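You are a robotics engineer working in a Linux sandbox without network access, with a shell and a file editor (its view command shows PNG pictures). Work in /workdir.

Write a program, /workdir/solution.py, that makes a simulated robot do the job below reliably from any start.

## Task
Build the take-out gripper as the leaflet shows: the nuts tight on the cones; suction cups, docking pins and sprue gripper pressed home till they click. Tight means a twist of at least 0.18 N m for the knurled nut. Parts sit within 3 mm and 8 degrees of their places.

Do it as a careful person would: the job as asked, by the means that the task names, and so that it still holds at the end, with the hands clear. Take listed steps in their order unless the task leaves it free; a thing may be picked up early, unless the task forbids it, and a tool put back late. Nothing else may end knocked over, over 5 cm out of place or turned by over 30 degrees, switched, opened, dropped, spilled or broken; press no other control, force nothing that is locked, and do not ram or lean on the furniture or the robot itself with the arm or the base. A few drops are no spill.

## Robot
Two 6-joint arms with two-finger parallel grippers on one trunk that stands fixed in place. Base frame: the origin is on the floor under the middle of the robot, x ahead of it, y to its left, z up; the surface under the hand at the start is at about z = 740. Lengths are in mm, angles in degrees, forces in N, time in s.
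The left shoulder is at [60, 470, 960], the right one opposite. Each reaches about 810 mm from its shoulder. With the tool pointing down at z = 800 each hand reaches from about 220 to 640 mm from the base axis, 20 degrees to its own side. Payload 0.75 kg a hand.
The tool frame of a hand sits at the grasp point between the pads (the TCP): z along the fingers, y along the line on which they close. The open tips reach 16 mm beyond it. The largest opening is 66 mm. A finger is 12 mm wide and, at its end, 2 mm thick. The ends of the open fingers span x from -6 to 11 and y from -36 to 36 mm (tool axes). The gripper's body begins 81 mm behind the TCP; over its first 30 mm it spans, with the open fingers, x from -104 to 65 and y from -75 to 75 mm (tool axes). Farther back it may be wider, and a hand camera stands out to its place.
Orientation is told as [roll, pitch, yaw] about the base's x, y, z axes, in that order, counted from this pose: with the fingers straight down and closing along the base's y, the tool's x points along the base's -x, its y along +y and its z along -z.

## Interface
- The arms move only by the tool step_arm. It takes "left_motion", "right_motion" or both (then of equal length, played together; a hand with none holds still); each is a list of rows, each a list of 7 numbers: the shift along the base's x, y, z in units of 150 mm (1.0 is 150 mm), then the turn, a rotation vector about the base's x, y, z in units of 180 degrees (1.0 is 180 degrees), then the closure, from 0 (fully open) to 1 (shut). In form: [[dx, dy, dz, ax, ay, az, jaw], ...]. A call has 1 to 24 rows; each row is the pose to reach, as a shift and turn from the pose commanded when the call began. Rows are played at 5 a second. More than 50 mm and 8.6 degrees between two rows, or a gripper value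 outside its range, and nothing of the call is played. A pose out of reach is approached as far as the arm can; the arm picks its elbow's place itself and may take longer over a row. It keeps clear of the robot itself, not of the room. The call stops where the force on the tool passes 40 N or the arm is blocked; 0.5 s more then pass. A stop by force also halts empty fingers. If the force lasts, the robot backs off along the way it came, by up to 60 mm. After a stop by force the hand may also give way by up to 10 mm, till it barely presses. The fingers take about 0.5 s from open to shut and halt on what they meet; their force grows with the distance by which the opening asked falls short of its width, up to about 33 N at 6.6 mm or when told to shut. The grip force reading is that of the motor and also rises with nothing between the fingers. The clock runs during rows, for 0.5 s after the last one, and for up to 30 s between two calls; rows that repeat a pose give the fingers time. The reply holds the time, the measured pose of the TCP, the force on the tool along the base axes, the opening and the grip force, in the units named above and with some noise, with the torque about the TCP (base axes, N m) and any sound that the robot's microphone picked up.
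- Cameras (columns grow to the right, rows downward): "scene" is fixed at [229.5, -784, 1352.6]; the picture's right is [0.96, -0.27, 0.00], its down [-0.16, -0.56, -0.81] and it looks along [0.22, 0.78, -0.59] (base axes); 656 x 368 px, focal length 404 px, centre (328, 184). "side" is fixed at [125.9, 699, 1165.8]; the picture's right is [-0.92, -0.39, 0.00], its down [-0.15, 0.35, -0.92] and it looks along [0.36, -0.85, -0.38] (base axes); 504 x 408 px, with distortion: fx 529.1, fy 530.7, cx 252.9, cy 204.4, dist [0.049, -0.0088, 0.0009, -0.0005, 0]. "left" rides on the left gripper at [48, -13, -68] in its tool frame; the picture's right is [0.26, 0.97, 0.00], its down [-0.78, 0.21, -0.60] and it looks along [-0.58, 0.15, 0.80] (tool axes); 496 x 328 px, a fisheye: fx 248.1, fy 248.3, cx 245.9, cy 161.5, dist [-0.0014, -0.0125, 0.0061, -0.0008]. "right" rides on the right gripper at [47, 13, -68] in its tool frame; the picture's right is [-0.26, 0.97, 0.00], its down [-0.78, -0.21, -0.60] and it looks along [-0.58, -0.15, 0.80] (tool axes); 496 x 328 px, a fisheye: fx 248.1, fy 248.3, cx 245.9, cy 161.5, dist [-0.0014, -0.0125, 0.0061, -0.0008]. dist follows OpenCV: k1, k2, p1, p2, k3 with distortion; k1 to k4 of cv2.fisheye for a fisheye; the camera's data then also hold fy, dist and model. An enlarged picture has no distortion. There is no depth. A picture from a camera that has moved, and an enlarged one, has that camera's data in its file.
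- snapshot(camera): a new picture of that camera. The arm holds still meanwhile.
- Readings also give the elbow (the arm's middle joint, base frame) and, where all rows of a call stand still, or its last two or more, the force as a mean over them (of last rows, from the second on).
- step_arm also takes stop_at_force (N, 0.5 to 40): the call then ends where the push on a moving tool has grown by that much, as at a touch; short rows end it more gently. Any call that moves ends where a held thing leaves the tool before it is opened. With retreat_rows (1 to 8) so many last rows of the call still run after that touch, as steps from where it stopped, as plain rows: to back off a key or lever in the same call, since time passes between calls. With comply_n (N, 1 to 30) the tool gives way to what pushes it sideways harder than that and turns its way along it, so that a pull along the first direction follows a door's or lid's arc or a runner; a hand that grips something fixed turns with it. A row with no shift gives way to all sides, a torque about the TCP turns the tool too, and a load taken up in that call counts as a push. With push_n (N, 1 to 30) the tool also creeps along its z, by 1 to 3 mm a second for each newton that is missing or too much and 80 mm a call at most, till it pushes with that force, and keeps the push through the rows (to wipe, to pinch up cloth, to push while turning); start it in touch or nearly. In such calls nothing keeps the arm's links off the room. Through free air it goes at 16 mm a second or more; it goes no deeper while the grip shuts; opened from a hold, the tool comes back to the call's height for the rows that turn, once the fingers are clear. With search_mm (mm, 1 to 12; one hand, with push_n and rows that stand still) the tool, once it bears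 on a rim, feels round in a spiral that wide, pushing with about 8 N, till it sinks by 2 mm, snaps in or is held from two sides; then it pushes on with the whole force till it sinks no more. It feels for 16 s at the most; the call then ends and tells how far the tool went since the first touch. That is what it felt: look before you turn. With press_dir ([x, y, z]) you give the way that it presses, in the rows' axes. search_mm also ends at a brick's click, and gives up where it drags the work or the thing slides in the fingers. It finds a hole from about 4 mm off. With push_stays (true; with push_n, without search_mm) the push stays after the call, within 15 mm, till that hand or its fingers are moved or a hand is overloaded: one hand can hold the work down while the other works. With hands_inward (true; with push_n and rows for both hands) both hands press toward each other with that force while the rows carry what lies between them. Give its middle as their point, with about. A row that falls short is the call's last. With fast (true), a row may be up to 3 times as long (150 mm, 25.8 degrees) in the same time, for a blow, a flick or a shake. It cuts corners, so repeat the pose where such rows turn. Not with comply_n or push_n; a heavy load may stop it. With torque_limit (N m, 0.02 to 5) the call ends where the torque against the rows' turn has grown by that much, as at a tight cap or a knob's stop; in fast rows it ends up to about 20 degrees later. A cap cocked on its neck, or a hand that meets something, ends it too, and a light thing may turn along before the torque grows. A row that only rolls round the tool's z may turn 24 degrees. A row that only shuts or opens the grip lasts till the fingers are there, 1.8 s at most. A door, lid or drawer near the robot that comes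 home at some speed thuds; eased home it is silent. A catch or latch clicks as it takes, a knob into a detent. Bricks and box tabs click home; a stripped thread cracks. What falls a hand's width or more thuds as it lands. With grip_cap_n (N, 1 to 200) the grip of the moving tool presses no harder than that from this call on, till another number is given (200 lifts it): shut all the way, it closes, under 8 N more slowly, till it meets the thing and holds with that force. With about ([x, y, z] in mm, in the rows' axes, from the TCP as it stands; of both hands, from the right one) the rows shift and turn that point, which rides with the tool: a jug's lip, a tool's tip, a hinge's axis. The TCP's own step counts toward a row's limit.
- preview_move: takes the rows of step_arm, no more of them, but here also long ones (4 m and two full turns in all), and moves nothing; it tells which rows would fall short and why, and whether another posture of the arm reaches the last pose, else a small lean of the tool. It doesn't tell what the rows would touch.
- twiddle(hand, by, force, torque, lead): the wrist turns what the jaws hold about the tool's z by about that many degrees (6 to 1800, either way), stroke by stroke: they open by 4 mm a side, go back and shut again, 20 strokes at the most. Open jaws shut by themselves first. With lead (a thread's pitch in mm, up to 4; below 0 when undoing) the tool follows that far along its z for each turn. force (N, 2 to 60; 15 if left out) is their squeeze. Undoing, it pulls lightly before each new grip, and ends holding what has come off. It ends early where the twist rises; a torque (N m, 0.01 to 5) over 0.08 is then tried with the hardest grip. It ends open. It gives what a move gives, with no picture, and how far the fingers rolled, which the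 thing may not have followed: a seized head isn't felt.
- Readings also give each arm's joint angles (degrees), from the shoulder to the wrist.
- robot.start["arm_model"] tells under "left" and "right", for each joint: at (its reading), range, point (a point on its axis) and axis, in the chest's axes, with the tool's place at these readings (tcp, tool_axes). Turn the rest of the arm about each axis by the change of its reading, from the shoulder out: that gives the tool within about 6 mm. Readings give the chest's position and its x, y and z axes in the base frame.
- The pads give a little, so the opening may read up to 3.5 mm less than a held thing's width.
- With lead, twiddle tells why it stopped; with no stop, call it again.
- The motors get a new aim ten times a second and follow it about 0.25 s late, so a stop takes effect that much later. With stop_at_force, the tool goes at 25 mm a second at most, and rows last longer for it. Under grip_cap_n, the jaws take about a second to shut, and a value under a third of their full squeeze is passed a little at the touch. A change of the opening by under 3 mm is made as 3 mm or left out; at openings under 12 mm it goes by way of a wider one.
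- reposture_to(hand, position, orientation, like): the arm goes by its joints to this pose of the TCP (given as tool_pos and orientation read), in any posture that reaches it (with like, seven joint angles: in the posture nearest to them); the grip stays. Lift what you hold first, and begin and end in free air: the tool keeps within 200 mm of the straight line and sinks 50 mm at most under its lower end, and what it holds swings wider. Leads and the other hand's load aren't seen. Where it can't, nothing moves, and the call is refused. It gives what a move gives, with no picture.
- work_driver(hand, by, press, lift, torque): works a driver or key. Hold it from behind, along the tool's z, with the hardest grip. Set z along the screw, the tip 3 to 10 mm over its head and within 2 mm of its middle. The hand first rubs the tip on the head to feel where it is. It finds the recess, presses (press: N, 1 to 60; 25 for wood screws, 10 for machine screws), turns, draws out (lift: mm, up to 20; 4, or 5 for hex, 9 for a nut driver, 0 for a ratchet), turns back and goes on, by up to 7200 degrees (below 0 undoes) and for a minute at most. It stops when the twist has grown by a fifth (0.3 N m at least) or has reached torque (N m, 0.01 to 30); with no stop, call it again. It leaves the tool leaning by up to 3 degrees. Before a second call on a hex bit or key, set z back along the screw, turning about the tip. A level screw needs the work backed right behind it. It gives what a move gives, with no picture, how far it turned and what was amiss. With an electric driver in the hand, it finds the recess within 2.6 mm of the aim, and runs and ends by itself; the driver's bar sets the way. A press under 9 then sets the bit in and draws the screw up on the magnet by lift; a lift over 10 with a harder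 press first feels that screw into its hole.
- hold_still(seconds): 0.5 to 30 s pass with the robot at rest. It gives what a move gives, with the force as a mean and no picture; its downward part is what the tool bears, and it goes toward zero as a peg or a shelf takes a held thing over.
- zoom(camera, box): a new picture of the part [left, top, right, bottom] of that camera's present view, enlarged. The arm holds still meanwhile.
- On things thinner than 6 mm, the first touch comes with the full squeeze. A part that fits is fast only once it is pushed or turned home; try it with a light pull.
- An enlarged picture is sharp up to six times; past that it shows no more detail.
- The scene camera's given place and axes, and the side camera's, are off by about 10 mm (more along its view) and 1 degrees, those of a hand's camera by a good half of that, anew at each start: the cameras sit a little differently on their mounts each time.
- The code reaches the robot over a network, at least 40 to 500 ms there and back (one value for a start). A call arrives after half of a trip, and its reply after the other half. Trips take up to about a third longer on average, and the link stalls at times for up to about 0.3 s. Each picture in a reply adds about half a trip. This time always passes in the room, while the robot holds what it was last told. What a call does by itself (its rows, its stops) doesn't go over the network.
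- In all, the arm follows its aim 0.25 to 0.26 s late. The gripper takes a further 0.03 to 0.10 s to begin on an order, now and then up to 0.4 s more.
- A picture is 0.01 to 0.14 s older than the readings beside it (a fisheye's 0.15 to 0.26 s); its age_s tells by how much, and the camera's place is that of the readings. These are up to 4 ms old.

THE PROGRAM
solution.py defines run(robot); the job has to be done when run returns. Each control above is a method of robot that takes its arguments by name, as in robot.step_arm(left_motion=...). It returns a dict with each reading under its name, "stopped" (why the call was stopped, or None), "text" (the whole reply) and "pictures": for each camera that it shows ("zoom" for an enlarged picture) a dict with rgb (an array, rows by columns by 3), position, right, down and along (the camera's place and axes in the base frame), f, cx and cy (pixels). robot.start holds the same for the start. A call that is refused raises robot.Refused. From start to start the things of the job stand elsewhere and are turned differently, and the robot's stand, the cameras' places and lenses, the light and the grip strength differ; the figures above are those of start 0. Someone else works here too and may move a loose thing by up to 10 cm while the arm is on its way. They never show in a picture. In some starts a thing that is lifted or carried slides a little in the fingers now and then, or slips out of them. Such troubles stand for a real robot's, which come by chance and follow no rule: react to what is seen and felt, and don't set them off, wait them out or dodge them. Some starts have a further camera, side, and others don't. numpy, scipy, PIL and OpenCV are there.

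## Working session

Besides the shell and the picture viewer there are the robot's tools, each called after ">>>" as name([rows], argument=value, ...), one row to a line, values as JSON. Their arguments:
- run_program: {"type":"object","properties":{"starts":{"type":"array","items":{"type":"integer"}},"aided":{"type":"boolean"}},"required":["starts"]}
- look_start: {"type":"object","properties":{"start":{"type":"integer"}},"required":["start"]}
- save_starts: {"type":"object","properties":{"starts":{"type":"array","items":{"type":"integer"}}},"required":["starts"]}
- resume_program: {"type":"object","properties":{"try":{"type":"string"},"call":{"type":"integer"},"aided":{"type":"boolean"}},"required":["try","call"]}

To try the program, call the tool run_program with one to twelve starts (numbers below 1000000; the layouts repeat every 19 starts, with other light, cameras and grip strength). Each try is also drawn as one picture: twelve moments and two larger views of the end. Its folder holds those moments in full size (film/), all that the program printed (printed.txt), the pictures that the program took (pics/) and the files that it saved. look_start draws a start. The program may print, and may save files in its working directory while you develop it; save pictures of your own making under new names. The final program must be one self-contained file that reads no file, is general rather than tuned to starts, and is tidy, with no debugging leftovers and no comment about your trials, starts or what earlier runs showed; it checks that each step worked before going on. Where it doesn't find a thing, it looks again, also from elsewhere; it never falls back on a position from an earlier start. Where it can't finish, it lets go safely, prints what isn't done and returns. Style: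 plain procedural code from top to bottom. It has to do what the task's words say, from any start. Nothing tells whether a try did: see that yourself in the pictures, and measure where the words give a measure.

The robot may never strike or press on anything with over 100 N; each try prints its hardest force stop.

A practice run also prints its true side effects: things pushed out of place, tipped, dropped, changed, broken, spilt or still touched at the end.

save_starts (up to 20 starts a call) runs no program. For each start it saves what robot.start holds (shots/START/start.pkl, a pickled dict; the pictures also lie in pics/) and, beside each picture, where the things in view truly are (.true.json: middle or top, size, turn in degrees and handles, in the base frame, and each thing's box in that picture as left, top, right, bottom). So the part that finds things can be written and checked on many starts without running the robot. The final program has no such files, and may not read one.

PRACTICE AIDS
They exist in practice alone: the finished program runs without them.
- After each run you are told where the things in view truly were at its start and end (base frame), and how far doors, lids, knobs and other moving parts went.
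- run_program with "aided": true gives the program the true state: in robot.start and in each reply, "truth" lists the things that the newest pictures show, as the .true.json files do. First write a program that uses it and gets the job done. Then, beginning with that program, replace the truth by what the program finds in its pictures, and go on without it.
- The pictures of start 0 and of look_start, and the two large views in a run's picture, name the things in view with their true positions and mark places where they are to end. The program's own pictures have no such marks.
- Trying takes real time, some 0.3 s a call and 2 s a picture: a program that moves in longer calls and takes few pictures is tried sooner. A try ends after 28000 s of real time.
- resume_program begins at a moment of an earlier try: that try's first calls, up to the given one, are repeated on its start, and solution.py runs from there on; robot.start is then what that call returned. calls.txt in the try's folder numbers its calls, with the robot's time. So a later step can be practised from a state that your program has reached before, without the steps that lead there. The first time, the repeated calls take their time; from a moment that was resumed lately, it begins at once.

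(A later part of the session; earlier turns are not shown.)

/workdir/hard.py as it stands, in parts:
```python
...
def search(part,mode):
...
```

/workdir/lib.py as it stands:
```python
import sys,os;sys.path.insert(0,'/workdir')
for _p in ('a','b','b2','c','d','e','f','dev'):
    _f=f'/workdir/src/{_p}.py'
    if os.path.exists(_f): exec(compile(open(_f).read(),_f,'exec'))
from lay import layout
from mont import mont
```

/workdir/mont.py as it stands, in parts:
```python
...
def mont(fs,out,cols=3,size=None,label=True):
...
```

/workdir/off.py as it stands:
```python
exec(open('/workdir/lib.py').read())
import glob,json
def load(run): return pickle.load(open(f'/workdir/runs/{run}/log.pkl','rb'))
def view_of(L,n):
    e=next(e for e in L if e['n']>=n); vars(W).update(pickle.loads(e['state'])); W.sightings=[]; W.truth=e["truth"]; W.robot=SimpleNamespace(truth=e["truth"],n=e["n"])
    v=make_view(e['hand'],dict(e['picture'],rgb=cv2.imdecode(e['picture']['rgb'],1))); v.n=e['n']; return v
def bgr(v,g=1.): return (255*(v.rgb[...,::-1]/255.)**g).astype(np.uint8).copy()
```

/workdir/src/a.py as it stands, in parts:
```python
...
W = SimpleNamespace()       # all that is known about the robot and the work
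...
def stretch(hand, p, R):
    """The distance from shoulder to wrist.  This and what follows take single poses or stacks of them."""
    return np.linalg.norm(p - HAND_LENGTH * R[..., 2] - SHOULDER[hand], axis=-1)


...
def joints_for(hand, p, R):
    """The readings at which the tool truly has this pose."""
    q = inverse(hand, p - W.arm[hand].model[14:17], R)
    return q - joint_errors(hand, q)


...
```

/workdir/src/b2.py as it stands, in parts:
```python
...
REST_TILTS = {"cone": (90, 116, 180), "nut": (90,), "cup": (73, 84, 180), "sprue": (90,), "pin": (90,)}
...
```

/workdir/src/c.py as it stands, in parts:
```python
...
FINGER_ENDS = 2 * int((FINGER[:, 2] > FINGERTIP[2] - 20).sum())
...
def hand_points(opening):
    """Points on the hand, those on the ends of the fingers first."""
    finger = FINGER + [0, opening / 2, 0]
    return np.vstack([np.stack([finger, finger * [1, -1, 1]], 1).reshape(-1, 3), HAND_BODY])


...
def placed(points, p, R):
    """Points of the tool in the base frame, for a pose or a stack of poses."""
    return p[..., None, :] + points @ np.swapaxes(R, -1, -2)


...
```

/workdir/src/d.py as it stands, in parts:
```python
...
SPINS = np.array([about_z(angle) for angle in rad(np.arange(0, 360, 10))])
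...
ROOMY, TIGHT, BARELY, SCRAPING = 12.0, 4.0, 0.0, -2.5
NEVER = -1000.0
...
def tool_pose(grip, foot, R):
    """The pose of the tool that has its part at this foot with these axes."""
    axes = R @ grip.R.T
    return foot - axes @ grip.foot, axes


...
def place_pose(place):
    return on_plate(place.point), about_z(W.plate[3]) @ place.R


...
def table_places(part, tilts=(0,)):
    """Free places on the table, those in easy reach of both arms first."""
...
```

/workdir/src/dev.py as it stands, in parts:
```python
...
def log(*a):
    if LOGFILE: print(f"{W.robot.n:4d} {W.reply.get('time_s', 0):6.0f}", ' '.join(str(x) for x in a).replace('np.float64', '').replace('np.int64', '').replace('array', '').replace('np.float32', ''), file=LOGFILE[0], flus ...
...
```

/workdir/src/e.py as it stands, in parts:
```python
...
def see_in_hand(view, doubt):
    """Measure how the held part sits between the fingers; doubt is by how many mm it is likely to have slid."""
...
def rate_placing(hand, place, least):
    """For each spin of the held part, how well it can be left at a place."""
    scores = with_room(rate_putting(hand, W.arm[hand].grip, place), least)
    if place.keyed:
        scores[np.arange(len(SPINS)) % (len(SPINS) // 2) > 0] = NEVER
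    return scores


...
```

```bash
cd /workdir; cat > t19.py <<'E'
from off import *
np.set_printoptions(precision=2)
L=load('023_start114'); v=view_of(L,204); ims=[bgr(v)]
hand='right'; g=W.arm[hand].grip; print(g.foot,g.R)
see_in_hand(v,1.0); g=W.arm[hand].grip;print(g.foot,g.R)
part=W.arm[hand].held
sp=table_places(part,REST_TILTS['cone']); print(len(sp))
t=time.time(); ok=[(i,s.point[:2].tolist(),s.R[:,2].round(1).tolist()) for i,s in enumerate(sp) if rate_placing(hand,s,TIGHT).max()>NEVER]; print(len(ok),ok[:5],time.time()-t)
s=sp[0]; foot,R=place_pose(s)
for s in sp[:12]:
  foot,R=place_pose(s); p,axes=tool_pose(g,foot,R@SPINS); k=np.flatnonzero(abs(axes[:,2,1])<0.1)
  print(s.point,R[:,2],[(np.degrees(joints_for(hand,p[i],axes[i])).round().tolist(),int(stretch(hand,p[i],axes[i])),round(placed(hand_points(45),p[i],axes[i])[:FINGER_ENDS,2].min()-740,1)) for i in k if axes[i,2,2]<0])
L=load('023_start123'); v=view_of(L,152); ims.append(bgr(v))
mont(ims,'v/a.png',2)
E
python3 t19.py
```

```text
[8.08 1.13 3.27] [[-0.53  0.54 -0.65]
 [-0.71 -0.7  -0.  ]
 [-0.46  0.46  0.76]]
[7.84 0.87 3.72] [[-0.53  0.54 -0.65]
 [-0.71 -0.7  -0.  ]
 [-0.46  0.46  0.76]]
2315
477 [(78, [-150.0, 80.0], [0.4, 0.8, -0.4]), (142, [-130.0, 80.0], [0.8, 0.4, -0.4]), (206, [-150.0, 100.0], [0.4, 0.8, -0.4]), (251, [-130.0, 20.0], [0.8, -0.4, -0.4]), (284, [-150.0, 0.0], [0.4, -0.8, -0.4])] 4.712510108947754
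[-150.   60.  -28.] [ 0.  0. -1.] [([69.0, 39.0, 107.0, -107.0, 16.0, -59.0], 403, np.float64(5.4)), ([72.0, 40.0, 104.0, -89.0, 23.0, -67.0], 415, np.float64(5.4)), ([75.0, 42.0, 100.0, -77.0, 31.0, -69.0], 431, np.float64(5.4)), ([76.0, 44.0, 94.0, -68.0, 39.0, -70.0], 451, np.float64(5.4)), ([78.0, 47.0, 88.0, -60.0, 48.0, -69.0], 473, np.float64(5.4)), ([78.0, 50.0, 80.0, -54.0, 57.0, -67.0], 496, np.float64(5.4)), ([78.0, 54.0, 72.0, -49.0, 66.0, -65.0], 520, np.float64(5.4)), ([78.0, 59.0, 62.0, -44.0, 75.0, -62.0], 544, np.float64(5.4)), ([77.0, 64.0, 51.0, -40.0, 85.0, -60.0], 567, np.float64(5.4)), ([76.0, 71.0, 36.0, -37.0, 96.0, -58.0], 589, np.float64(5.4)), ([75.0, 84.0, 11.0, -35.0, 111.0, -58.0], 609, np.float64(5.4)), ([73.0, 83.0, 11.0, -32.0, 115.0, -50.0], 626, np.float64(5.4)), ([72.0, 83.0, 11.0, -27.0, 119.0, -42.0], 641, np.float64(5.4)), ([70.0, 83.0, 11.0, -22.0, 122.0, -33.0], 653, np.float64(5.4)), ([68.0, 83.0, 11.0, -17.0, 125.0, -24.0], 662, np.float64(5.4)), ([66.0, 83.0, 11.0, -11.0, 126.0, -14.0], 668, np.float64(5.4)), ([64.0, 83.0, 11.0, -4.0, 127.0, -5.0], 670, np.float64(5.4)), ([62.0, 83.0, 11.0, 2.0, 127.0, 5.0], 670, np.float64(5.4)), ([60.0, 83.0, 11.0, 8.0, 126.0, 15.0], 665, np.float64(5.4)), ([58.0, 83.0, 11.0, 14.0, 124.0, 24.0], 658, np.float64(5.4)), ([56.0, 83.0, 11.0, 19.0, 121.0, 33.0], 648, np.float64(5.4)), ([54.0, 83.0, 11.0, 24.0, 118.0, 42.0], 634, np.float64(5.4)), ([52.0, 83.0, 11.0, 28.0, 114.0, 50.0], 618, np.float64(5.4)), ([51.0, 77.0, 25.0, 31.0, 103.0, 53.0], 599, np.float64(5.4)), ([50.0, 67.0, 44.0, 33.0, 90.0, 55.0], 578, np.float64(5.4)), ([49.0, 61.0, 57.0, 37.0, 80.0, 57.0], 556, np.float64(5.4)), ([48.0, 56.0, 67.0, 41.0, 70.0, 60.0], 532, np.float64(5.4)), ([48.0, 52.0, 76.0, 46.0, 61.0, 62.0], 508, np.float64(5.4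)), ([49.0, 49.0, 84.0, 52.0, 52.0, 64.0], 484, np.float64(5.4)), ([50.0, 45.0, 91.0, 58.0, 44.0, 65.0], 462, np.float64(5.4)), ([51.0, 43.0, 97.0, 67.0, 36.0, 66.0], 441, np.float64(5.4)), ([53.0, 41.0, 102.0, 77.0, 27.0, 65.0], 423, np.float64(5.4)), ([56.0, 39.0, 106.0, 91.0, 20.0, 60.0], 408, np.float64(5.4)), ([59.0, 38.0, 108.0, 114.0, 13.0, 48.0], 399, np.float64(5.4)), ([62.0, 38.0, 109.0, 160.0, 8.0, 13.0], 395, np.float64(5.4)), ([66.0, 38.0, 109.0, -139.0, 10.0, -37.0], 396, np.float64(5.4))]
[-150.     60.    -28.61] [ 0.9   0.   -0.44] [([71.0, 48.0, 75.0, -31.0, 56.0, 81.0], 512, np.float64(7.8)), ([70.0, 45.0, 82.0, -32.0, 46.0, 90.0], 489, np.float64(8.0))]
[-150.     60.    -28.61] [ 0.78  0.45 -0.44] [([69.0, 43.0, 86.0, -31.0, 39.0, 54.0], 477, np.float64(7.8)), ([67.0, 41.0, 91.0, -25.0, 30.0, 55.0], 463, np.float64(8.0))]
[-150.     60.    -28.61] [ 0.45  0.78 -0.44] [([65.0, 40.0, 92.0, -15.0, 26.0, 10.0], 458, np.float64(7.8)), ([62.0, 40.0, 92.0, 3.0, 25.0, -2.0], 456, np.float64(8.0))]
[-150.     60.    -28.61] [-0.    0.9  -0.44] [([60.0, 40.0, 91.0, 16.0, 28.0, -50.0], 460, np.float64(7.8)), ([58.0, 42.0, 88.0, 24.0, 36.0, -52.0], 473, np.float64(8.0))]
[-150.     60.    -28.61] [-0.45  0.78 -0.44] [([57.0, 44.0, 84.0, 27.0, 42.0, -89.0], 484, np.float64(7.8)), ([56.0, 47.0, 77.0, 26.0, 53.0, -81.0], 506, np.float64(8.0))]
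[-150.     60.    -28.61] [-0.78  0.45 -0.44] [([55.0, 50.0, 72.0, 25.0, 61.0, -115.0], 520, np.float64(7.8)), ([56.0, 55.0, 62.0, 22.0, 71.0, -104.0], 544, np.float64(8.0))]
[-150.     60.    -28.61] [-0.9  -0.   -0.44] [([56.0, 58.0, 56.0, 19.0, 79.0, -136.0], 558, np.float64(7.8)), ([57.0, 63.0, 45.0, 15.0, 89.0, -125.0], 578, np.float64(8.0))]
[-150.     60.    -28.61] [-0.78 -0.45 -0.44] [([58.0, 67.0, 37.0, 11.0, 96.0, -158.0], 588, np.float64(7.8)), ([61.0, 73.0, 25.0, 6.0, 105.0, -149.0], 599, np.float64(8.0))]
[-150.     60.    -28.61] [-0.45 -0.78 -0.44] [([62.0, 77.0, 16.0, 2.0, 111.0, 177.0], 603, np.float64(7.8)), ([64.0, 80.0, 11.0, -4.0, 113.0, -176.0], 604, np.float64(8.0))]
[-150.     60.    -28.61] [ 0.   -0.9  -0.44] [([65.0, 75.0, 21.0, -9.0, 107.0, 149.0], 601, np.float64(7.8)), ([68.0, 69.0, 34.0, -14.0, 99.0, 159.0], 591, np.float64(8.0))]
[-150.     60.    -28.61] [ 0.45 -0.78 -0.44] [([69.0, 65.0, 41.0, -19.0, 92.0, 125.0], 582, np.float64(7.8)), ([70.0, 59.0, 53.0, -23.0, 82.0, 136.0], 563, np.float64(8.0))]
```

View /workdir/v/a.png

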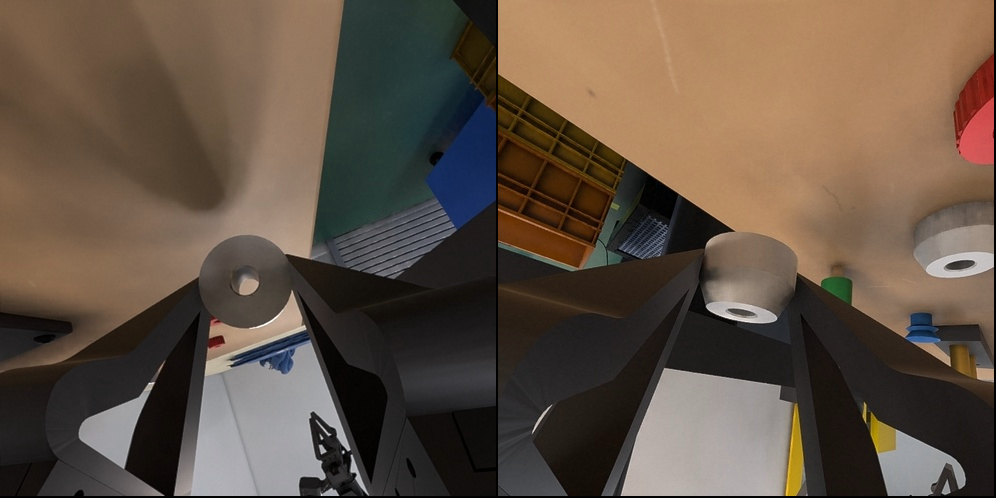

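```bash
cd /workdir; cat > t20.py <<'E'
import re,glob
for f in sorted(glob.glob('runs/0[12]*/log.txt')):
    L=open(f).read().split('\n'); o=[]
    for a,b in zip(L,L[1:]):
        if 'inspect sprue' in a and 'jaws' in b and 'TRUE' in a:
            t=float(re.search(r"\], ([-\d.]+), \d+\)",a[a.index('TRUE'):]).group(1)); m=float(b.split()[3])
            sc=re.findall(r"\(?([\d.]+)\)?, \(?([\d.]+)\)?, \(?[\d.]+\)?, \(?[\d.]+\)?, \(?[\d.]+\)?\)",a)
            o.append('%+.1f%s'%((m+90-t+90)%180-90,'?' if 'None' in b else '')+str(sc[0][1] if sc else '').join('()'))
    if o: print(f.split('/')[1][4:],*o,end=' | ')
E
python3 t20.py; grep -h -m1 -A3 "base plate" runs/023_start13*/printed.txt | head; python3 - <<'E'
import json,glob
for s in range(19):
    for f in glob.glob(f'/workdir/shots/{s}/pics/*scene.true.json')[:1]:
        print(s,sorted({t['name'] for t in json.load(open(f))['things']}),end=' ') if s==0 else None
E
```

```text
start0 -4.5(1.4) -1.5(1.6) -1.5(1.8) | start14 -1.5(1.4) | start15 -16.5(1.7) | start16 -2.5(1.9) -2.5(1.5) -1.0(1.4) | start18 +5.0(1.8) +2.0(1.6) | start2 +1.5(1.9) | start3 -2.0(1.6) -0.5(1.5) | start4 +5.0(1.4) -1.0(1.7) +0.5(1.7) | start5 -3.5(1.6) -2.0(1.6) +1.0(1.6) | start7 -22.0(1.9) -10.0(1.7) -2.5(1.5) -8.0(2.1) -27.5(1.7) +11.5(1.8) | start8 +13.5(1.5) -10.5(1.5) | start39 -0.5(1.6) -0.5(1.6) | start41 -1.0(1.8) | start42 +0.0(1.5) | start44 +0.0(1.4) | start46 +0.5(1.6) | start47 +2.5(1.6) | start39 -1.0(1.5) | start41 -0.5(1.8) | start42 +0.0(1.5) | start44 +0.5(1.4) +4.5(1.5) | start46 +0.0(1.6) | start47 +1.5(1.6) | start58 +0.0(1.4) -1.5(1.4) -4.5(1.7) +53.0(1.5) -57.0(1.5) +54.0(1.5) +9.5(1.5) +69.5(1.5) | start59 +1.0(1.6) | start60 -0.5(1.6) | start62 +0.0(1.6) | start63 +0.0(1.5) | start69 -0.5(1.5) | start72 -1.5(1.9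) +88.5(1.6) -54.5(1.7) +55.5(1.6) +80.0(1.6) +80.0(1.6) +64.5(1.6) +45.5(1.6) -89.5(1.5) +1.0(1.7) +78.0(1.6) +17.0(1.7) +67.0(1.7) | start35 +2.0(1.5) +0.0(1.8) | start77 +0.5(1.4) | start78 -0.5(1.5) -2.0(1.5) -0.5(1.7) | start80 -0.5(1.5) -0.5(1.7) +0.0(1.7) | start82 -0.5(1.4) | start104 -2.0(1.6) | start100 +0.0(1.4) | start102 +0.0(1.6) -7.5?(2.3) -1.0?(1.4) +1.0(1.7) | start105 -0.5(1.4) | start106 +0.0(1.6) | start108 +0.5?(1.4) +0.5(1.6) | start109 +1.5(1.4) | start110 -0.5(1.3) +1.0(1.5) | start111 +0.5(1.3) | start112 -0.5?(1.6) +0.5(1.7) | start95 -1.0(1.3) | start97 +2.5(1.4) -1.5(1.5) | start115 -0.5(1.6) -0.5(1.5) | start117 +0.0(1.6) | start118 -0.5(1.3) | start119 +0.0(1.5) | start120 -0.5?(1.4) +0.0(1.5) | start122 -0.5(1.4) | start126 +0.5(1.3) | start130 +3.0(1.6) | start131 -29.0?(1.6) +0.0(1.6) | start132 +1.5(1.5) | 0 ['docking pin', 'knurled nut', 'leaflet', 'sprue gripper', 'stand-off cone', 'suction cup'] 
```

```bash
cd /workdir; ls; wc -l src/*.py; cat build.py; cat ed2.py; cat sh.sh; cat src/a.py
```

```text
aims.py
build.py
cups.py
det.pkl
dot.py
ed1.py
ed10.py
ed11.py
ed12.py
ed13.py
ed2.py
ed3.py
ed4.py
ed5.py
ed5b.py
ed6.py
ed7.py
ed8.py
ed9.py
fr.py
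hard.py
hard2.py
hard3.py
hist.py
ih.py
ih2.pkl
ih2.py
ih3.py
ih4.pkl
ih4.py
ih5.py
ins.py
jw.pkl
jw.py
jw2.py
jw3.py
lay.py
lg.sh
lib.py
mont.py
off.py
old
p0.py
path.py
path2.py
pics
rk.py
rk2.py
rows.pkl
runs
seg.sh
sh.sh
shots
shp.py
sim0.py
sim1.py
sim10.py
sim11.py
sim12.py
sim2.py
sim3.py
sim4.py
sim5.py
sim6.py
sim7.py
sim8.py
sim9.py
solution.py
src
start0
sub.py
summ.py
t1.py
t10.py
t11.py
t12.py
t13.py
t14.py
t15.py
t16.py
t17.py
t18.py
t19.py
t2.py
t20.py
t3.py
t4.py
t5.py
t6.py
t7.py
t8.py
t9.py
v
x.py
   387 src/a.py
   271 src/b.py
   360 src/b2.py
   179 src/c.py
   346 src/d.py
    74 src/dev.py
   535 src/e.py
   139 src/f.py
    20 src/x1.py
    35 src/x2.py
    34 src/x3.py
    13 src/x4.py
    84 src/xlib.py
  2477 total
import sys,zlib,base64,re
parts=[a for a in sys.argv[1:] if not a.endswith('.pkl')]
s=''.join(open(f'/workdir/src/{p}.py').read() for p in parts)
drop='#F' if 'dev' in parts else '#D'
s=''.join(re.sub(r'  #F$','',l) for l in s.splitlines(True) if not l.rstrip().endswith(drop))
for a in sys.argv[1:]:
    if a.endswith('.pkl'): s+='\nBLOB=%r\n'%base64.b64encode(zlib.compress(open(a,'rb').read()))
open('/workdir/solution.py','w').write(s)
from sub import sub
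def edit(f):
    global s,F
    F=f; s=open(f'src/{f}.py').read()
def between(a,b,new):
    global s
    i=s.index(a); j=s.index(b,i) if b else len(s); s=s[:i]+new+s[j:]
def rep(a,b):
    global s
    assert s.count(a)==1,(a,s.count(a)); s=s.replace(a,b)
def save(): open(f'src/{F}.py','w').write(s)
if __name__=='__main__':
  edit('a')
  rep('arm.command, arm.push, arm.way = arm.q.copy(), 0.0, np.zeros(6)','arm.command, arm.push = arm.q.copy(), 0.0')
  rep('arm.push, arm.way = push, np.where(way, way, arm.way)','arm.push = push')
  rep('grip=None, way=np.zeros(6), ','grip=None, ')
  between('def nudge(','def order_opening','''def levers(hand, point):
    """How a point of the tool moves with each joint."""
    q = W.arm[hand].q
    p, R, axes, pivots = chain(hand, q + joint_errors(hand, q))
    return np.cross(axes, p + R @ point - pivots).T


def fine_step(hand, point, shift):
    """Turns of shoulder and wrist that shift a point of the tool; friction holds the other joints still."""
    J = levers(hand, point) * (0, 1, 0, 1, 1, 0)
    return np.linalg.solve(J.T @ J + 100 * np.eye(6), J.T @ shift)


def aim(hand, point, goal, tolerance):
    """Set the wrist so that the shoulder alone will lower a point of the tool onto a goal.

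    The wrist sticks and jumps in small moves, so each correction is made with the same run-up.
    """
    arm = W.arm[hand]
    for attempt in range(6):
        J, step = levers(hand, point), fine_step(hand, point, goal - tool_point(hand, point)) * WRIST
        log('      aim %.1f' % norm(J[:2] @ step), goal - tool_point(hand, point))  #D
        if norm(J[:2] @ step) < tolerance * (1 + attempt / 5):
            return
        if attempt == 0:
            run_up = rad(1.0) * WRIST * np.where(J[2] < 0, -1, 1)
        command = step + (arm.command if attempt else np.where(WRIST, arm.q + arm.friction[:, 0], arm.command))
        play_commands(hand, [command + run_up] * 2 + [command], 1)


def nudge(hand, point, shift, push=0.0):
    """Shift a point of the tool a little, and add to its downward push; the shoulder never turns back."""
    arm, step = W.arm[hand], fine_step(hand, point, shift)
    step[1] = max(step[1], 0.0)
    play_commands(hand, [arm.command + step + push * give_under_push(hand, arm.q)], 2 if push else 1)


def creep(hand, point, goal, stride=4.0, force=5.0):
    """Lower a point of the tool to a goal step by step; False if something holds it up with about this force."""
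    behind = 0.0
    for _ in range(25):
        miss = goal - tool_point(hand, point)
        if miss[2] > -0.7:
            break
        drop = min(-miss[2] + 0.3, stride)
        nudge(hand, point, np.r_[0.7 * miss[:2], -drop])
        sunk = goal[2] - miss[2] - tool_point(hand, point)[2]
        log('      creep', miss, '%.1f' % sunk, np.degrees(W.arm[hand].command - W.arm[hand].q) * 10)  #D
        behind = 0.0 if sunk > 0.6 * drop else behind + drop - sunk
        if behind * 1000 * STIFFNESS[1] / levers(hand, point)[2, 1] ** 2 > force:
            return False
    return True


def relax(hand):
    """Command the joints to where they are, so that the tool presses on nothing."""
    arm = W.arm[hand]
    arm.push = 0.0
    play_commands(hand, [arm.q + arm.friction[:, 0]], 1)


''')
  rep('FULL_OPENING = 66.0\n','WRIST = np.array([0, 0, 0, 1, 1, 0])      # the joints that swing the tool\nFULL_OPENING = 66.0\n')
  save()
  edit('e')
  between('def close_in(','def come_down','''def close_in(hand, p, R, point, start=8.0):
    """Bring a point of the tool down to where a pose has it, the last stretch slowly; tells whether it got there."""
    glide(hand, p + start * UP, R, step=6)
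    if norm((tool_point(hand, point) - p - R @ point)[:2]) > 3:
        glide(hand, p + (start + 5) * UP, R)
        glide(hand, p + start * UP, R, step=2)
    return creep(hand, point, p + R @ point)


''')
  rep('close_in(hand, p, R, FINGERTIP, 1.0)','close_in(hand, p, R, FINGERTIP, 12.0)')
  rep('''    close_in(hand, plan.p + 6 * UP, plan.R, plan.corner, 0.7, 6.0)
''','''    bore = plan.p + plan.R @ plan.corner
    close_in(hand, plan.p + 8 * UP, plan.R, plan.corner, 6.0)
    aim(hand, plan.corner, bore + 2 * UP, 0.7)
''')
  rep('creep(hand, plan.corner, plan.p + plan.R @ plan.corner, patience=3.0)','''nudge(hand, plan.corner, bore + 2 * UP - tool_point(hand, plan.corner))
    creep(hand, plan.corner, bore, force=2.5)''')
  between('def press_home(','def let_go(','''def press_home(hand, point, floor, hardest):
    """Push straight down, harder and harder, till there is a click or a point of the tool has sunk to a floor point."""
    before = tool_point(hand, point)
    for _ in range(0, hardest, 4):
        here = tool_point(hand, point)
        if W.clicked or here[2] < floor[2]:
            break
        nudge(hand, point, np.r_[0.5 * (floor - here)[:2], min(here[2] - before[2], 0.0)], push=4.0)
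        before = here
        say(f'push {_ + 4} {tool_point(hand, point)[2] - W.plate[2]:.1f} {(floor - tool_point(hand, point))[:2]}', hand)  #D
    relax(hand)


def lead_in(hand, place, mouth):
    """Lower the held part onto its stud or into its hole; tells whether it has entered."""
    kind, foot = place.kind, W.arm[hand].grip.foot
    depth = min(ENTRY[kind] - place.point[2] + 1, 8 if kind in ("cone", "nut") else 14)
    W.clicked = False
    aim(hand, foot, mouth - 0.5 * UP, 0.6 if kind in ("cone", "nut") else 0.3)
    nudge(hand, foot, mouth - UP - tool_point(hand, foot))
    log('   aimed', tool_point(hand, foot) - mouth, np.degrees(turn_vector(W.arm[hand].held.R @ about_z(-np.arctan2(W.arm[hand].held.R[1, 0], W.arm[hand].held.R[0, 0])))))  #D
    creep(hand, foot, mouth - depth * UP, stride=3.0)
    log(f'   entering {foot_height(hand):.1f} err', tool_point(hand, foot) - mouth, W.reply[hand + '_contact_force'])  #D
    if foot_height(hand) > ENTRY[kind] - 3.5:
        nudge(hand, foot, 0 * UP, push=3.0)
        log(f'   nudge {foot_height(hand):.1f} err', tool_point(hand, foot) - mouth, W.reply[hand + '_contact_force'])  #D
    return W.clicked or foot_height(hand) < ENTRY[kind] - 3.5


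def lead_home(hand, place, pose_at):
    """Take a part that has entered all the way down; tells whether it can be let go there."""
    kind, foot = place.kind, W.arm[hand].grip.foot
    if kind in ("cone", "nut"):
        end = THREAD_START if kind == "nut" else HOME[kind]
        glide(hand, *pose_at(end + 8), step=5, free=False)
        glide(hand, *pose_at(end - 1), step=3, free=False, rest=1)
        if foot_height(hand) > end + 1.5:
            nudge(hand, foot, 0 * UP, push=5.0)
        relax(hand)
        say(f'lowered {foot_height(hand):.1f}', hand, pose_at(end)[0])  #D
        return foot_height(hand) < end + 4
    p, R = pose_at(HOME[kind] - 3)
    press_home(hand, foot, p + R @ foot, 20 * place.final)
    return W.clicked or not place.final or (kind != "sprue" and foot_height(hand) < HOME[kind] + 5)


def press_on_top(part):
    """Push a part that sits in its place home with the shut fingertips."""
    hand, R = part.left_by
    top = place_pose(part.place)[0] + BULK[part.kind][1] * UP
    edge = FINGERTIP - (5.5 * np.clip(R[2, 0] / 0.2, -1, 1), 0, 0)
    p, W.clicked = top - R @ edge, False
    use(hand)
    order_opening(hand, 0)
    travel(hand, *lifted(hand, p, R, 30))
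    close_in(hand, p + 12 * UP, R, edge, 5.0)
    aim(hand, edge, top + 3 * UP, 0.7)
    creep(hand, edge, top - 10 * UP)
    press_home(hand, edge, top - 12 * UP, 24)
    rise(hand, 30)
    part.setbacks += 1
    height = None if W.clicked else height_in_place(look(hand), part)
    part.tight = W.clicked or (part.setbacks > 2 and height is not None and height < HOME[part.kind] + 1)
    if not part.tight:
        raise Trouble(f"a {part.kind} would not click home")


''')
  rep('''    part.place = place if place.final else None
    set_opening(hand, OPENING[part.kind])
    p, R = true_pose(hand)
''','''    set_opening(hand, OPENING[part.kind])
    p, R = true_pose(hand)
    if place.final:
        part.place, part.left_by, part.setbacks = place, (hand, R), 0
        part.tight = part.kind == "cone" or (part.kind != "nut" and W.clicked)
''')
  rep('''    close_in(hand, *pose_at(place.point[2] + 4), foot, 2.0, 6.0)
    creep(hand, foot, np.r_[0, 0, TABLE_Z - 2], stride=1.5, patience=2.5)
''','''    close_in(hand, *pose_at(place.point[2] + 3), foot)
    creep(hand, foot, np.r_[tool_point(hand, foot)[:2], TABLE_Z - 2], stride=1.5, force=2.5)
''')
  between('''        close_in(hand, *pose_at(entry + 2)''','''        shot(arm.held''','''        close_in(hand, *pose_at(entry + 5), arm.grip.foot, 7.0)
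        p, R = pose_at(entry)
        if lead_in(hand, place, p + R @ arm.grip.foot) and lead_home(hand, place, pose_at):
            return let_go(hand, place)
''')
  save()
  edit('f')
  between('def slack_nuts','def run(','''def slack_parts(kind):
    return [part for part in W.parts if part.kind == kind and part.place and not part.tight]


def work_on(kind):
    if not slack_parts(kind):
        advance(kind)
    elif kind == "nut":
        tighten(slack_parts(kind)[0])
    else:
        press_on_top(slack_parts(kind)[0])


def assemble():
    if 'BLOB' not in globals():  #D
        survey()  #D
    checkpoint('survey')  #D
    for kind in ("cone", "nut", "sprue", "cup", "pin"):
        if ONLY and kind not in ONLY: continue  #D
        persist(lambda: work_on(kind), lambda: not open_places(kind) and not slack_parts(kind), 10)
        checkpoint(kind)  #D


''')
  rep('''        if part.place:
            height_in_place(look(plan.hand), part)
    part.setbacks -= 1
''','''        if part.place:
            height_in_place(look(plan.hand), part)
    part.setbacks = max(part.setbacks - 1, 0)
''')
  save()
show () 
{ 
    awk -v a=$2 -v b=$3 '$1>=a && $1<=b' runs/$1/log.txt | grep -v -E "${4:-zzzz}" | sed -E 's/ +/ /g; s/\(([-0-9.]+)\)/\1/g' | cut -c1-${W:-175}
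}
"""Builds the take-out gripper: cones, knurled nuts, sprue gripper, suction cups, docking pins.

Lengths are in mm and angles in radians.  Poses are true poses in the base frame: the arms'
readings are corrected by a model that is fitted to pictures of the base plate as the work goes on.
"""
from types import SimpleNamespace

import cv2
import numpy as np
from scipy.optimize import linear_sum_assignment
from scipy.spatial.transform import Rotation

rad = np.radians
UP = np.array([0.0, 0.0, 1.0])
HANDS = ("left", "right")

# The arms.
SHOULDER = {"left": np.array([60.0, 470.0, 960.0]), "right": np.array([60.0, -470.0, 960.0])}
UPPER_ARM, FOREARM, HAND_LENGTH, ELBOW_BEND = 305.94, 300.0, 199.7, np.arctan2(60, 300)
REACH, UTMOST_REACH = 593.0, 599.0
JOINT_LOW = rad([-170, -95, 15, -150, 12, -168])
JOINT_HIGH = rad([170, 70, 170, 150, 118, 168])
PLAY = rad([0.25, 0.70, 0.48, 0.25, 0.22, 0.35])      # how far friction lets each joint trail its command
DEAD_BAND = rad([0.025, 0.025, 0.03, 0.08, 0.06, 0.15])
STIFFNESS = np.array([90.0, 260.0, 230.0, 25.0, 80.0, 10.0])      # N m per radian
WRIST = np.array([0, 0, 0, 1, 1, 0])      # the joints that swing the tool
FULL_OPENING = 66.0

# Spread of the error model: joint offsets, sag, camera mount (shift, turn), shoulder shift.
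ARM_SPREAD = np.r_[[rad(2.5)] * 6, [rad(0.1)] * 2, [6.0] * 3, [rad(0.7)] * 3, [3.0] * 3]

W = SimpleNamespace()       # all that is known about the robot and the work


class Trouble(Exception):
    """A step did not work."""


# ---------------------------------------------------------------- geometry

def unit(v):
    return v / np.maximum(np.linalg.norm(v, axis=-1, keepdims=True), 1e-9)


def norm(v):
    return float(np.linalg.norm(v))


def turn(vector):
    return cv2.Rodrigues(np.asarray(vector, float))[0]


def turn_vector(R):
    return Rotation.from_matrix(R).as_rotvec()


def about_z(a):
    c, s = np.cos(a), np.sin(a)
    return np.array([[c, -s, 0], [s, c, 0], [0, 0, 1.0]])


def about_y(a):
    c, s = np.cos(a), np.sin(a)
    return np.array([[c, 0, s], [0, 1.0, 0], [-s, 0, c]])


def wrap(a, period=2 * np.pi):
    return (a + period / 2) % period - period / 2


def bearing(hand, p):
    """Compass direction of a point as seen from a shoulder."""
    return np.arctan2(p[1] - SHOULDER[hand][1], p[0] - SHOULDER[hand][0])


def attitude(heading, tilt, flip=0):
    """Tool axes with the fingers leaning by tilt toward heading and closing along a level line."""
    return about_z(heading) @ about_y(np.pi - tilt) @ about_z(np.pi * flip)


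# ---------------------------------------------------------------- kinematics

def chain(hand, q):
    """Tool pose, and the axis and a point of every joint."""
    R1 = about_z(q[0])
    R3 = R1 @ about_y(q[1] + q[2])
    R4 = R3 @ about_z(q[3])
    R = R4 @ about_y(q[4]) @ about_z(q[5])
    shoulder = SHOULDER[hand]
    elbow = shoulder + UPPER_ARM * (R1 @ about_y(q[1] + ELBOW_BEND))[:, 2]
    wrist = elbow + FOREARM * R3[:, 2]
    axes = np.array([UP, R1[:, 1], R1[:, 1], R3[:, 2], R4[:, 1], R[:, 2]])
    return wrist + HAND_LENGTH * R[:, 2], R, axes, np.array([shoulder, shoulder, elbow, wrist, wrist, wrist])


def forward(hand, q):
    return chain(hand, q)[:2]


def stretch(hand, p, R):
    """The distance from shoulder to wrist.  This and what follows take single poses or stacks of them."""
    return np.linalg.norm(p - HAND_LENGTH * R[..., 2] - SHOULDER[hand], axis=-1)


def inverse(hand, p, R):
    x, y, z = (p - HAND_LENGTH * R[..., 2] - SHOULDER[hand]).T
    d = np.minimum(stretch(hand, p, R), UPPER_ARM + FOREARM - 1e-3)
    heading, slope = np.arctan2(y, x), np.arctan2(np.hypot(x, y), z)
    spare = UPPER_ARM ** 2 - FOREARM ** 2
    upper = slope - np.arccos(np.clip((d * d + spare) / (2 * UPPER_ARM * d), -1, 1))
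    lower = slope + np.arccos(np.clip((d * d - spare) / (2 * FOREARM * d), -1, 1))
    c, s, cl, sl = np.cos(heading), np.sin(heading), np.cos(lower), np.sin(lower)
    M = np.einsum("ij...,...jk->ik...", [[c * cl, s * cl, -sl], [-s, c, 0 * c], [c * sl, s * sl, cl]], R)
    return np.array([heading, upper - ELBOW_BEND, lower - upper + ELBOW_BEND, np.arctan2(M[1, 2], M[0, 2]),
                     np.arccos(np.clip(M[2, 2], -1, 1)), np.arctan2(M[2, 1], -M[2, 0])]).T


def weight_torques(q):
    """Rough torque of the arm's own weight on shoulder and elbow, N m."""
    q = q.T
    upper, lower = q[1] + ELBOW_BEND, q[1] + q[2]
    hand = np.sin(lower) * np.cos(q[4]) + np.cos(lower) * np.sin(q[4]) * np.cos(q[3])
    elbow = 4.3 * np.sin(lower) + 0.9 * hand
    return np.array([6.9 * np.sin(upper) + elbow, elbow]).T


def joint_errors(hand, q):
    model = W.arm[hand].model
    error = model[:6] + 0 * q
    error[..., 1:3] += model[6:8] * weight_torques(q)
    return error


def joints_for(hand, p, R):
    """The readings at which the tool truly has this pose."""
    q = inverse(hand, p - W.arm[hand].model[14:17], R)
    return q - joint_errors(hand, q)


def reachable(hand, p, R, reach=REACH):
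    q = joints_for(hand, p, R)
    return (stretch(hand, p - W.arm[hand].model[14:17], R) < reach) & ((q > JOINT_LOW) & (q < JOINT_HIGH)).all(-1)


def true_pose(hand, q=None):
    q = W.arm[hand].q if q is None else q
    p, R = forward(hand, q + joint_errors(hand, q))
    return p + W.arm[hand].model[14:17], R


def true_camera(hand, q):
    arm = W.arm[hand]
    p, R = true_pose(hand, q)
    return p + R @ (arm.mount_p + arm.model[8:11]), R @ turn(arm.model[11:14]) @ arm.mount_R


# ---------------------------------------------------------------- moving

def call(control, **arguments):
    try:
        return getattr(W.robot, control)(**arguments)
    except W.robot.Refused as refusal:
        raise Trouble(f"{control} was refused: {refusal}")


def read_pose(reply, hand):
    R = Rotation.from_euler("xyz", reply[hand + "_orientation"], degrees=True).as_matrix()
    return np.array(reply[hand + "_tool_pos"], float), R @ np.diag([-1.0, 1.0, -1.0])


def note_reply(reply):
    W.reply = reply
    for hand in HANDS:
        arm = W.arm[hand]
        arm.q = inverse(hand, *read_pose(reply, hand))
        arm.gap = reply[hand + "_finger_gap"]
        if arm.held:
            p, R = true_pose(hand)
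            arm.held.foot, arm.held.R = p + R @ arm.grip.foot, R @ arm.grip.R
    W.clicked = W.clicked or any(line.startswith("heard") and "snap" in line for line in reply.get("text", "").split("\n"))


def rows_along(hand, commands, fast):
    """Poses along a line of joint commands, close enough together to be rows."""
    poses = []
    for q0, q1 in zip(commands, commands[1:]):
        for n in range(1, 200):
            part = [forward(hand, q0 + (q1 - q0) * k / n) for k in range(n + 1)]
            if all(norm(a[0] - b[0]) < 46 and np.trace(a[1] @ b[1].T) > 1 + 2 * np.cos(rad(24 if fast else 8.3))
                   for a, b in zip(part, part[1:])):
                break
        poses += part[1:]
    return poses


def play_poses(hand, poses, origin, **options):
    arm = W.arm[hand]
    rows = [[float(x) for x in (*((p - origin[0]) / 150), *(turn_vector(R @ origin[1].T) / np.pi), arm.jaw)]
            for p, R in poses]
    note_reply(call("step_arm", **{hand + "_motion": rows}, **{name: value for name, value in options.items() if value}))
    return W.reply


def learn_friction(arm, before, way):
    """Each joint rests at its command less a bias and, against the way it came, its play; track both."""
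    swept = np.abs(arm.q - before)
    arm.doubt[:, 0, 0] += (0.015 * swept[:3].sum() + rad(0.03)) ** 2
    arm.doubt[:, 1, 1] += rad(0.015) ** 2
    lag = arm.command - arm.q
    for j in range(6):
        h = np.array([1.0, way[j]])
        surprise = lag[j] - h @ arm.friction[j]
        if way[j] and (swept[j] > rad(0.1) or surprise * way[j] > rad(0.15)):
            noise = rad(0.2 if swept[j] > rad(4) else 0.09) ** 2
            gain = arm.doubt[j] @ h / (h @ arm.doubt[j] @ h + noise)
            arm.friction[j] += gain * surprise
            arm.doubt[j] -= np.outer(gain, h @ arm.doubt[j])
    arm.friction[:, 1] = np.clip(arm.friction[:, 1], 0.4 * PLAY, 2 * PLAY)


def resync(arm):
    """After a stop the commanded pose is the measured one."""
    arm.command, arm.push = arm.q.copy(), 0.0
    arm.doubt[:, 0, 0] += rad(0.45) ** 2


def give_under_push(hand, q):
    """How far the joints give for each newton with which the tool pushes straight down."""
    p, _, axes, pivots = chain(hand, q)
    return -np.cross(axes, p - pivots)[:, 2] / 1000 / STIFFNESS


def play_commands(hand, commands, rest, **options):
    """Send the joints' commands along a line, and hold the last for so many rows more."""
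    arm = W.arm[hand]
    poses = rows_along(hand, [arm.command] + commands, options.get("fast"))
    poses += poses[-1:] * rest
    origin = forward(hand, arm.command)
    for first in range(0, len(poses), 24):
        reply = play_poses(hand, poses[first:first + 24], origin, **options)
        if reply["stopped"] or "out of reach" in reply["text"]:
            resync(arm)
            raise Trouble(f"the {hand} hand was stopped: {reply['stopped'] or 'out of reach'}")
        origin = poses[first:first + 24][-1]
    arm.command = commands[-1]


def drive(hand, path, rest=0, free=True, push=0.0, **options):
    """Take the joints' readings along a path, leading each joint by its friction and by a downward push."""
    arm = W.arm[hand]
    before, q, way, commands = arm.q, arm.q, np.zeros(6), []
    plain = arm.command - arm.push * give_under_push(hand, arm.q)
    for target, force in zip(path, np.linspace(arm.push, push, len(path) + 1)[1:]):
        moving = np.abs(target - q) > DEAD_BAND
        way, q = np.where(moving, np.sign(target - q), way), np.where(moving, target, q)
        plain = np.where(moving, q + arm.friction[:, 0] + way * arm.friction[:, 1], plain)
        commands.append(plain + force * give_under_push(hand, q))
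    play_commands(hand, commands, rest, **options)
    arm.push = push
    DRIVES.append((W.robot.n, hand, before, np.array(commands), path[-1], arm.q, way, free, push, arm.friction.copy(), rest, bool(arm.held)))  #D
    if free:
        learn_friction(arm, before, way)


def straight(hand, p, R, step=25.0):
    """Joint readings along the straight line from where the tool is to a pose."""
    p0, R0 = true_pose(hand)
    swing = turn_vector(R @ R0.T)
    n = int(max(norm(p - p0) / step, norm(swing) / rad(6))) + 1
    return [joints_for(hand, p0 + (p - p0) * k / n, turn(swing * k / n) @ R0) for k in range(1, n + 1)]


def glide(hand, p, R, step=25.0, **options):
    drive(hand, straight(hand, p, R, step), **options)


def settle(hand, p, R, tolerance=0.5, tries=4):
    """Correct the tool's pose till it is within the tolerance."""
    for _ in range(tries):
        here, axes = true_pose(hand)
        if norm(here - p) < tolerance and norm(turn_vector(axes @ R.T)) < rad(0.8):
            break
        drive(hand, [joints_for(hand, p, R)], rest=1)


def tool_point(hand, point):
    p, R = true_pose(hand)
    return p + R @ point


def levers(hand, point):
    """How a point of the tool moves with each joint."""
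    q = W.arm[hand].q
    p, R, axes, pivots = chain(hand, q + joint_errors(hand, q))
    return np.cross(axes, p + R @ point - pivots).T


def fine_step(hand, point, shift):
    """Turns of shoulder and wrist that shift a point of the tool; friction holds the other joints still."""
    J = levers(hand, point) * (0, 1, 0, 1, 1, 0)
    return np.linalg.solve(J.T @ J + 100 * np.eye(6), J.T @ shift)


def nudge(hand, point, shift, push=0.0):
    """Shift a point of the tool a little, and add to its downward push; the shoulder never turns back."""
    arm, step = W.arm[hand], fine_step(hand, point, shift)
    step[1] = max(step[1], 0.0)
    play_commands(hand, [arm.command + step + push * give_under_push(hand, arm.q)], 2 if push else 1)


def creep(hand, point, goal, stride=4.0, force=5.0):
    """Lower a point of the tool to a goal step by step; False if something holds it up with about this force."""
    behind = 0.0
    for _ in range(25):
        miss = goal - tool_point(hand, point)
        if miss[2] > -0.7:
            break
        drop = min(-miss[2] + 0.3, stride)
        nudge(hand, point, np.r_[0.7 * miss[:2], -drop])
        sunk = goal[2] - miss[2] - tool_point(hand, point)[2]
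        log('      creep', miss, '%.1f' % sunk, np.degrees(W.arm[hand].command - W.arm[hand].q) * 10)  #D
        behind = 0.0 if sunk > 0.6 * drop else behind + drop - sunk
        if behind * 1000 * STIFFNESS[1] / levers(hand, point)[2, 1] ** 2 > force:
            return False
    return True


def steer(hand, point, goal, tolerance):
    """Turn the wrist till a point of the tool is over a goal; it sticks and jumps, so this may take a few tries."""
    for _ in range(6):
        miss = goal - tool_point(hand, point)
        log('      steer', miss)  #D
        if norm(miss[:2]) < tolerance or miss[2] > -1.0:
            return
        nudge(hand, point, miss * (0.8, 0.8, 0))


def stir(hand, point, goal, radius, drop):
    """Swing a point of the tool once round a small circle about a goal while its command sinks."""
    miss = goal - tool_point(hand, point)
    centre = W.arm[hand].command + fine_step(hand, point, np.r_[0.7 * miss[:2], -drop])
    ring = [centre + WRIST * fine_step(hand, point, shift) for shift in circle(0 * UP, radius, 8)[0]]
    play_commands(hand, ring + ring[:1] + [centre], 1)


def relax(hand):
    """Command the joints to where they are, so that the tool presses on nothing."""
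    arm = W.arm[hand]
    arm.push = 0.0
    play_commands(hand, [arm.q + arm.friction[:, 0]], 1)


def order_opening(hand, opening):
    """The fingers go to this opening during the next move."""
    W.arm[hand].jaw = float(np.clip(1 - opening / FULL_OPENING, 0, 1))


def set_opening(hand, opening):
    order_opening(hand, opening)
    pose = forward(hand, W.arm[hand].command)
    if play_poses(hand, [pose] * 3, pose)["stopped"]:
        resync(W.arm[hand])


def take_over(hand):
    """Make the pose that the arm is commanded to hold equal to the one that it reports."""
    arm = W.arm[hand]
    p, R = forward(hand, arm.q)
    angles = Rotation.from_matrix(R @ np.diag([-1.0, 1.0, -1.0])).as_euler("xyz", degrees=True)
    arm.command = arm.q.copy()
    note_reply(call("reposture_to", hand=hand, position=p.tolist(), orientation=angles.tolist(),
                    like=W.reply[hand + "_joint angles"]))


def begin(robot):
    W.robot, W.arm, W.sightings, W.parts, W.places, W.clicked = robot, {}, [], [], list_places(), False
    W.last_seen, W.vain_searches, W.balks = {}, 0, []
    W.plate, W.leaflet = np.array([455.0, 0.0, PLATE_Z, 0.0]), np.array([800.0, 0.0, 0.0])
    for hand in HANDS:
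        p, R = read_pose(robot.start, hand)
        picture = robot.start["pictures"][hand]
        W.arm[hand] = SimpleNamespace(model=np.zeros(len(ARM_SPREAD)), command=inverse(hand, p, R), push=0.0, jaw=0.0,
                                      held=None, grip=None, at_place=None, failures=0,
                                      friction=np.column_stack([0 * PLAY, PLAY]),
                                      doubt=np.array([np.diag([rad(0.5), 0.25 * play]) ** 2 for play in PLAY]),
                                      mount_p=R.T @ (picture["position"] - p), mount_R=R.T @ picture_axes(picture))
    note_reply(robot.start)
```

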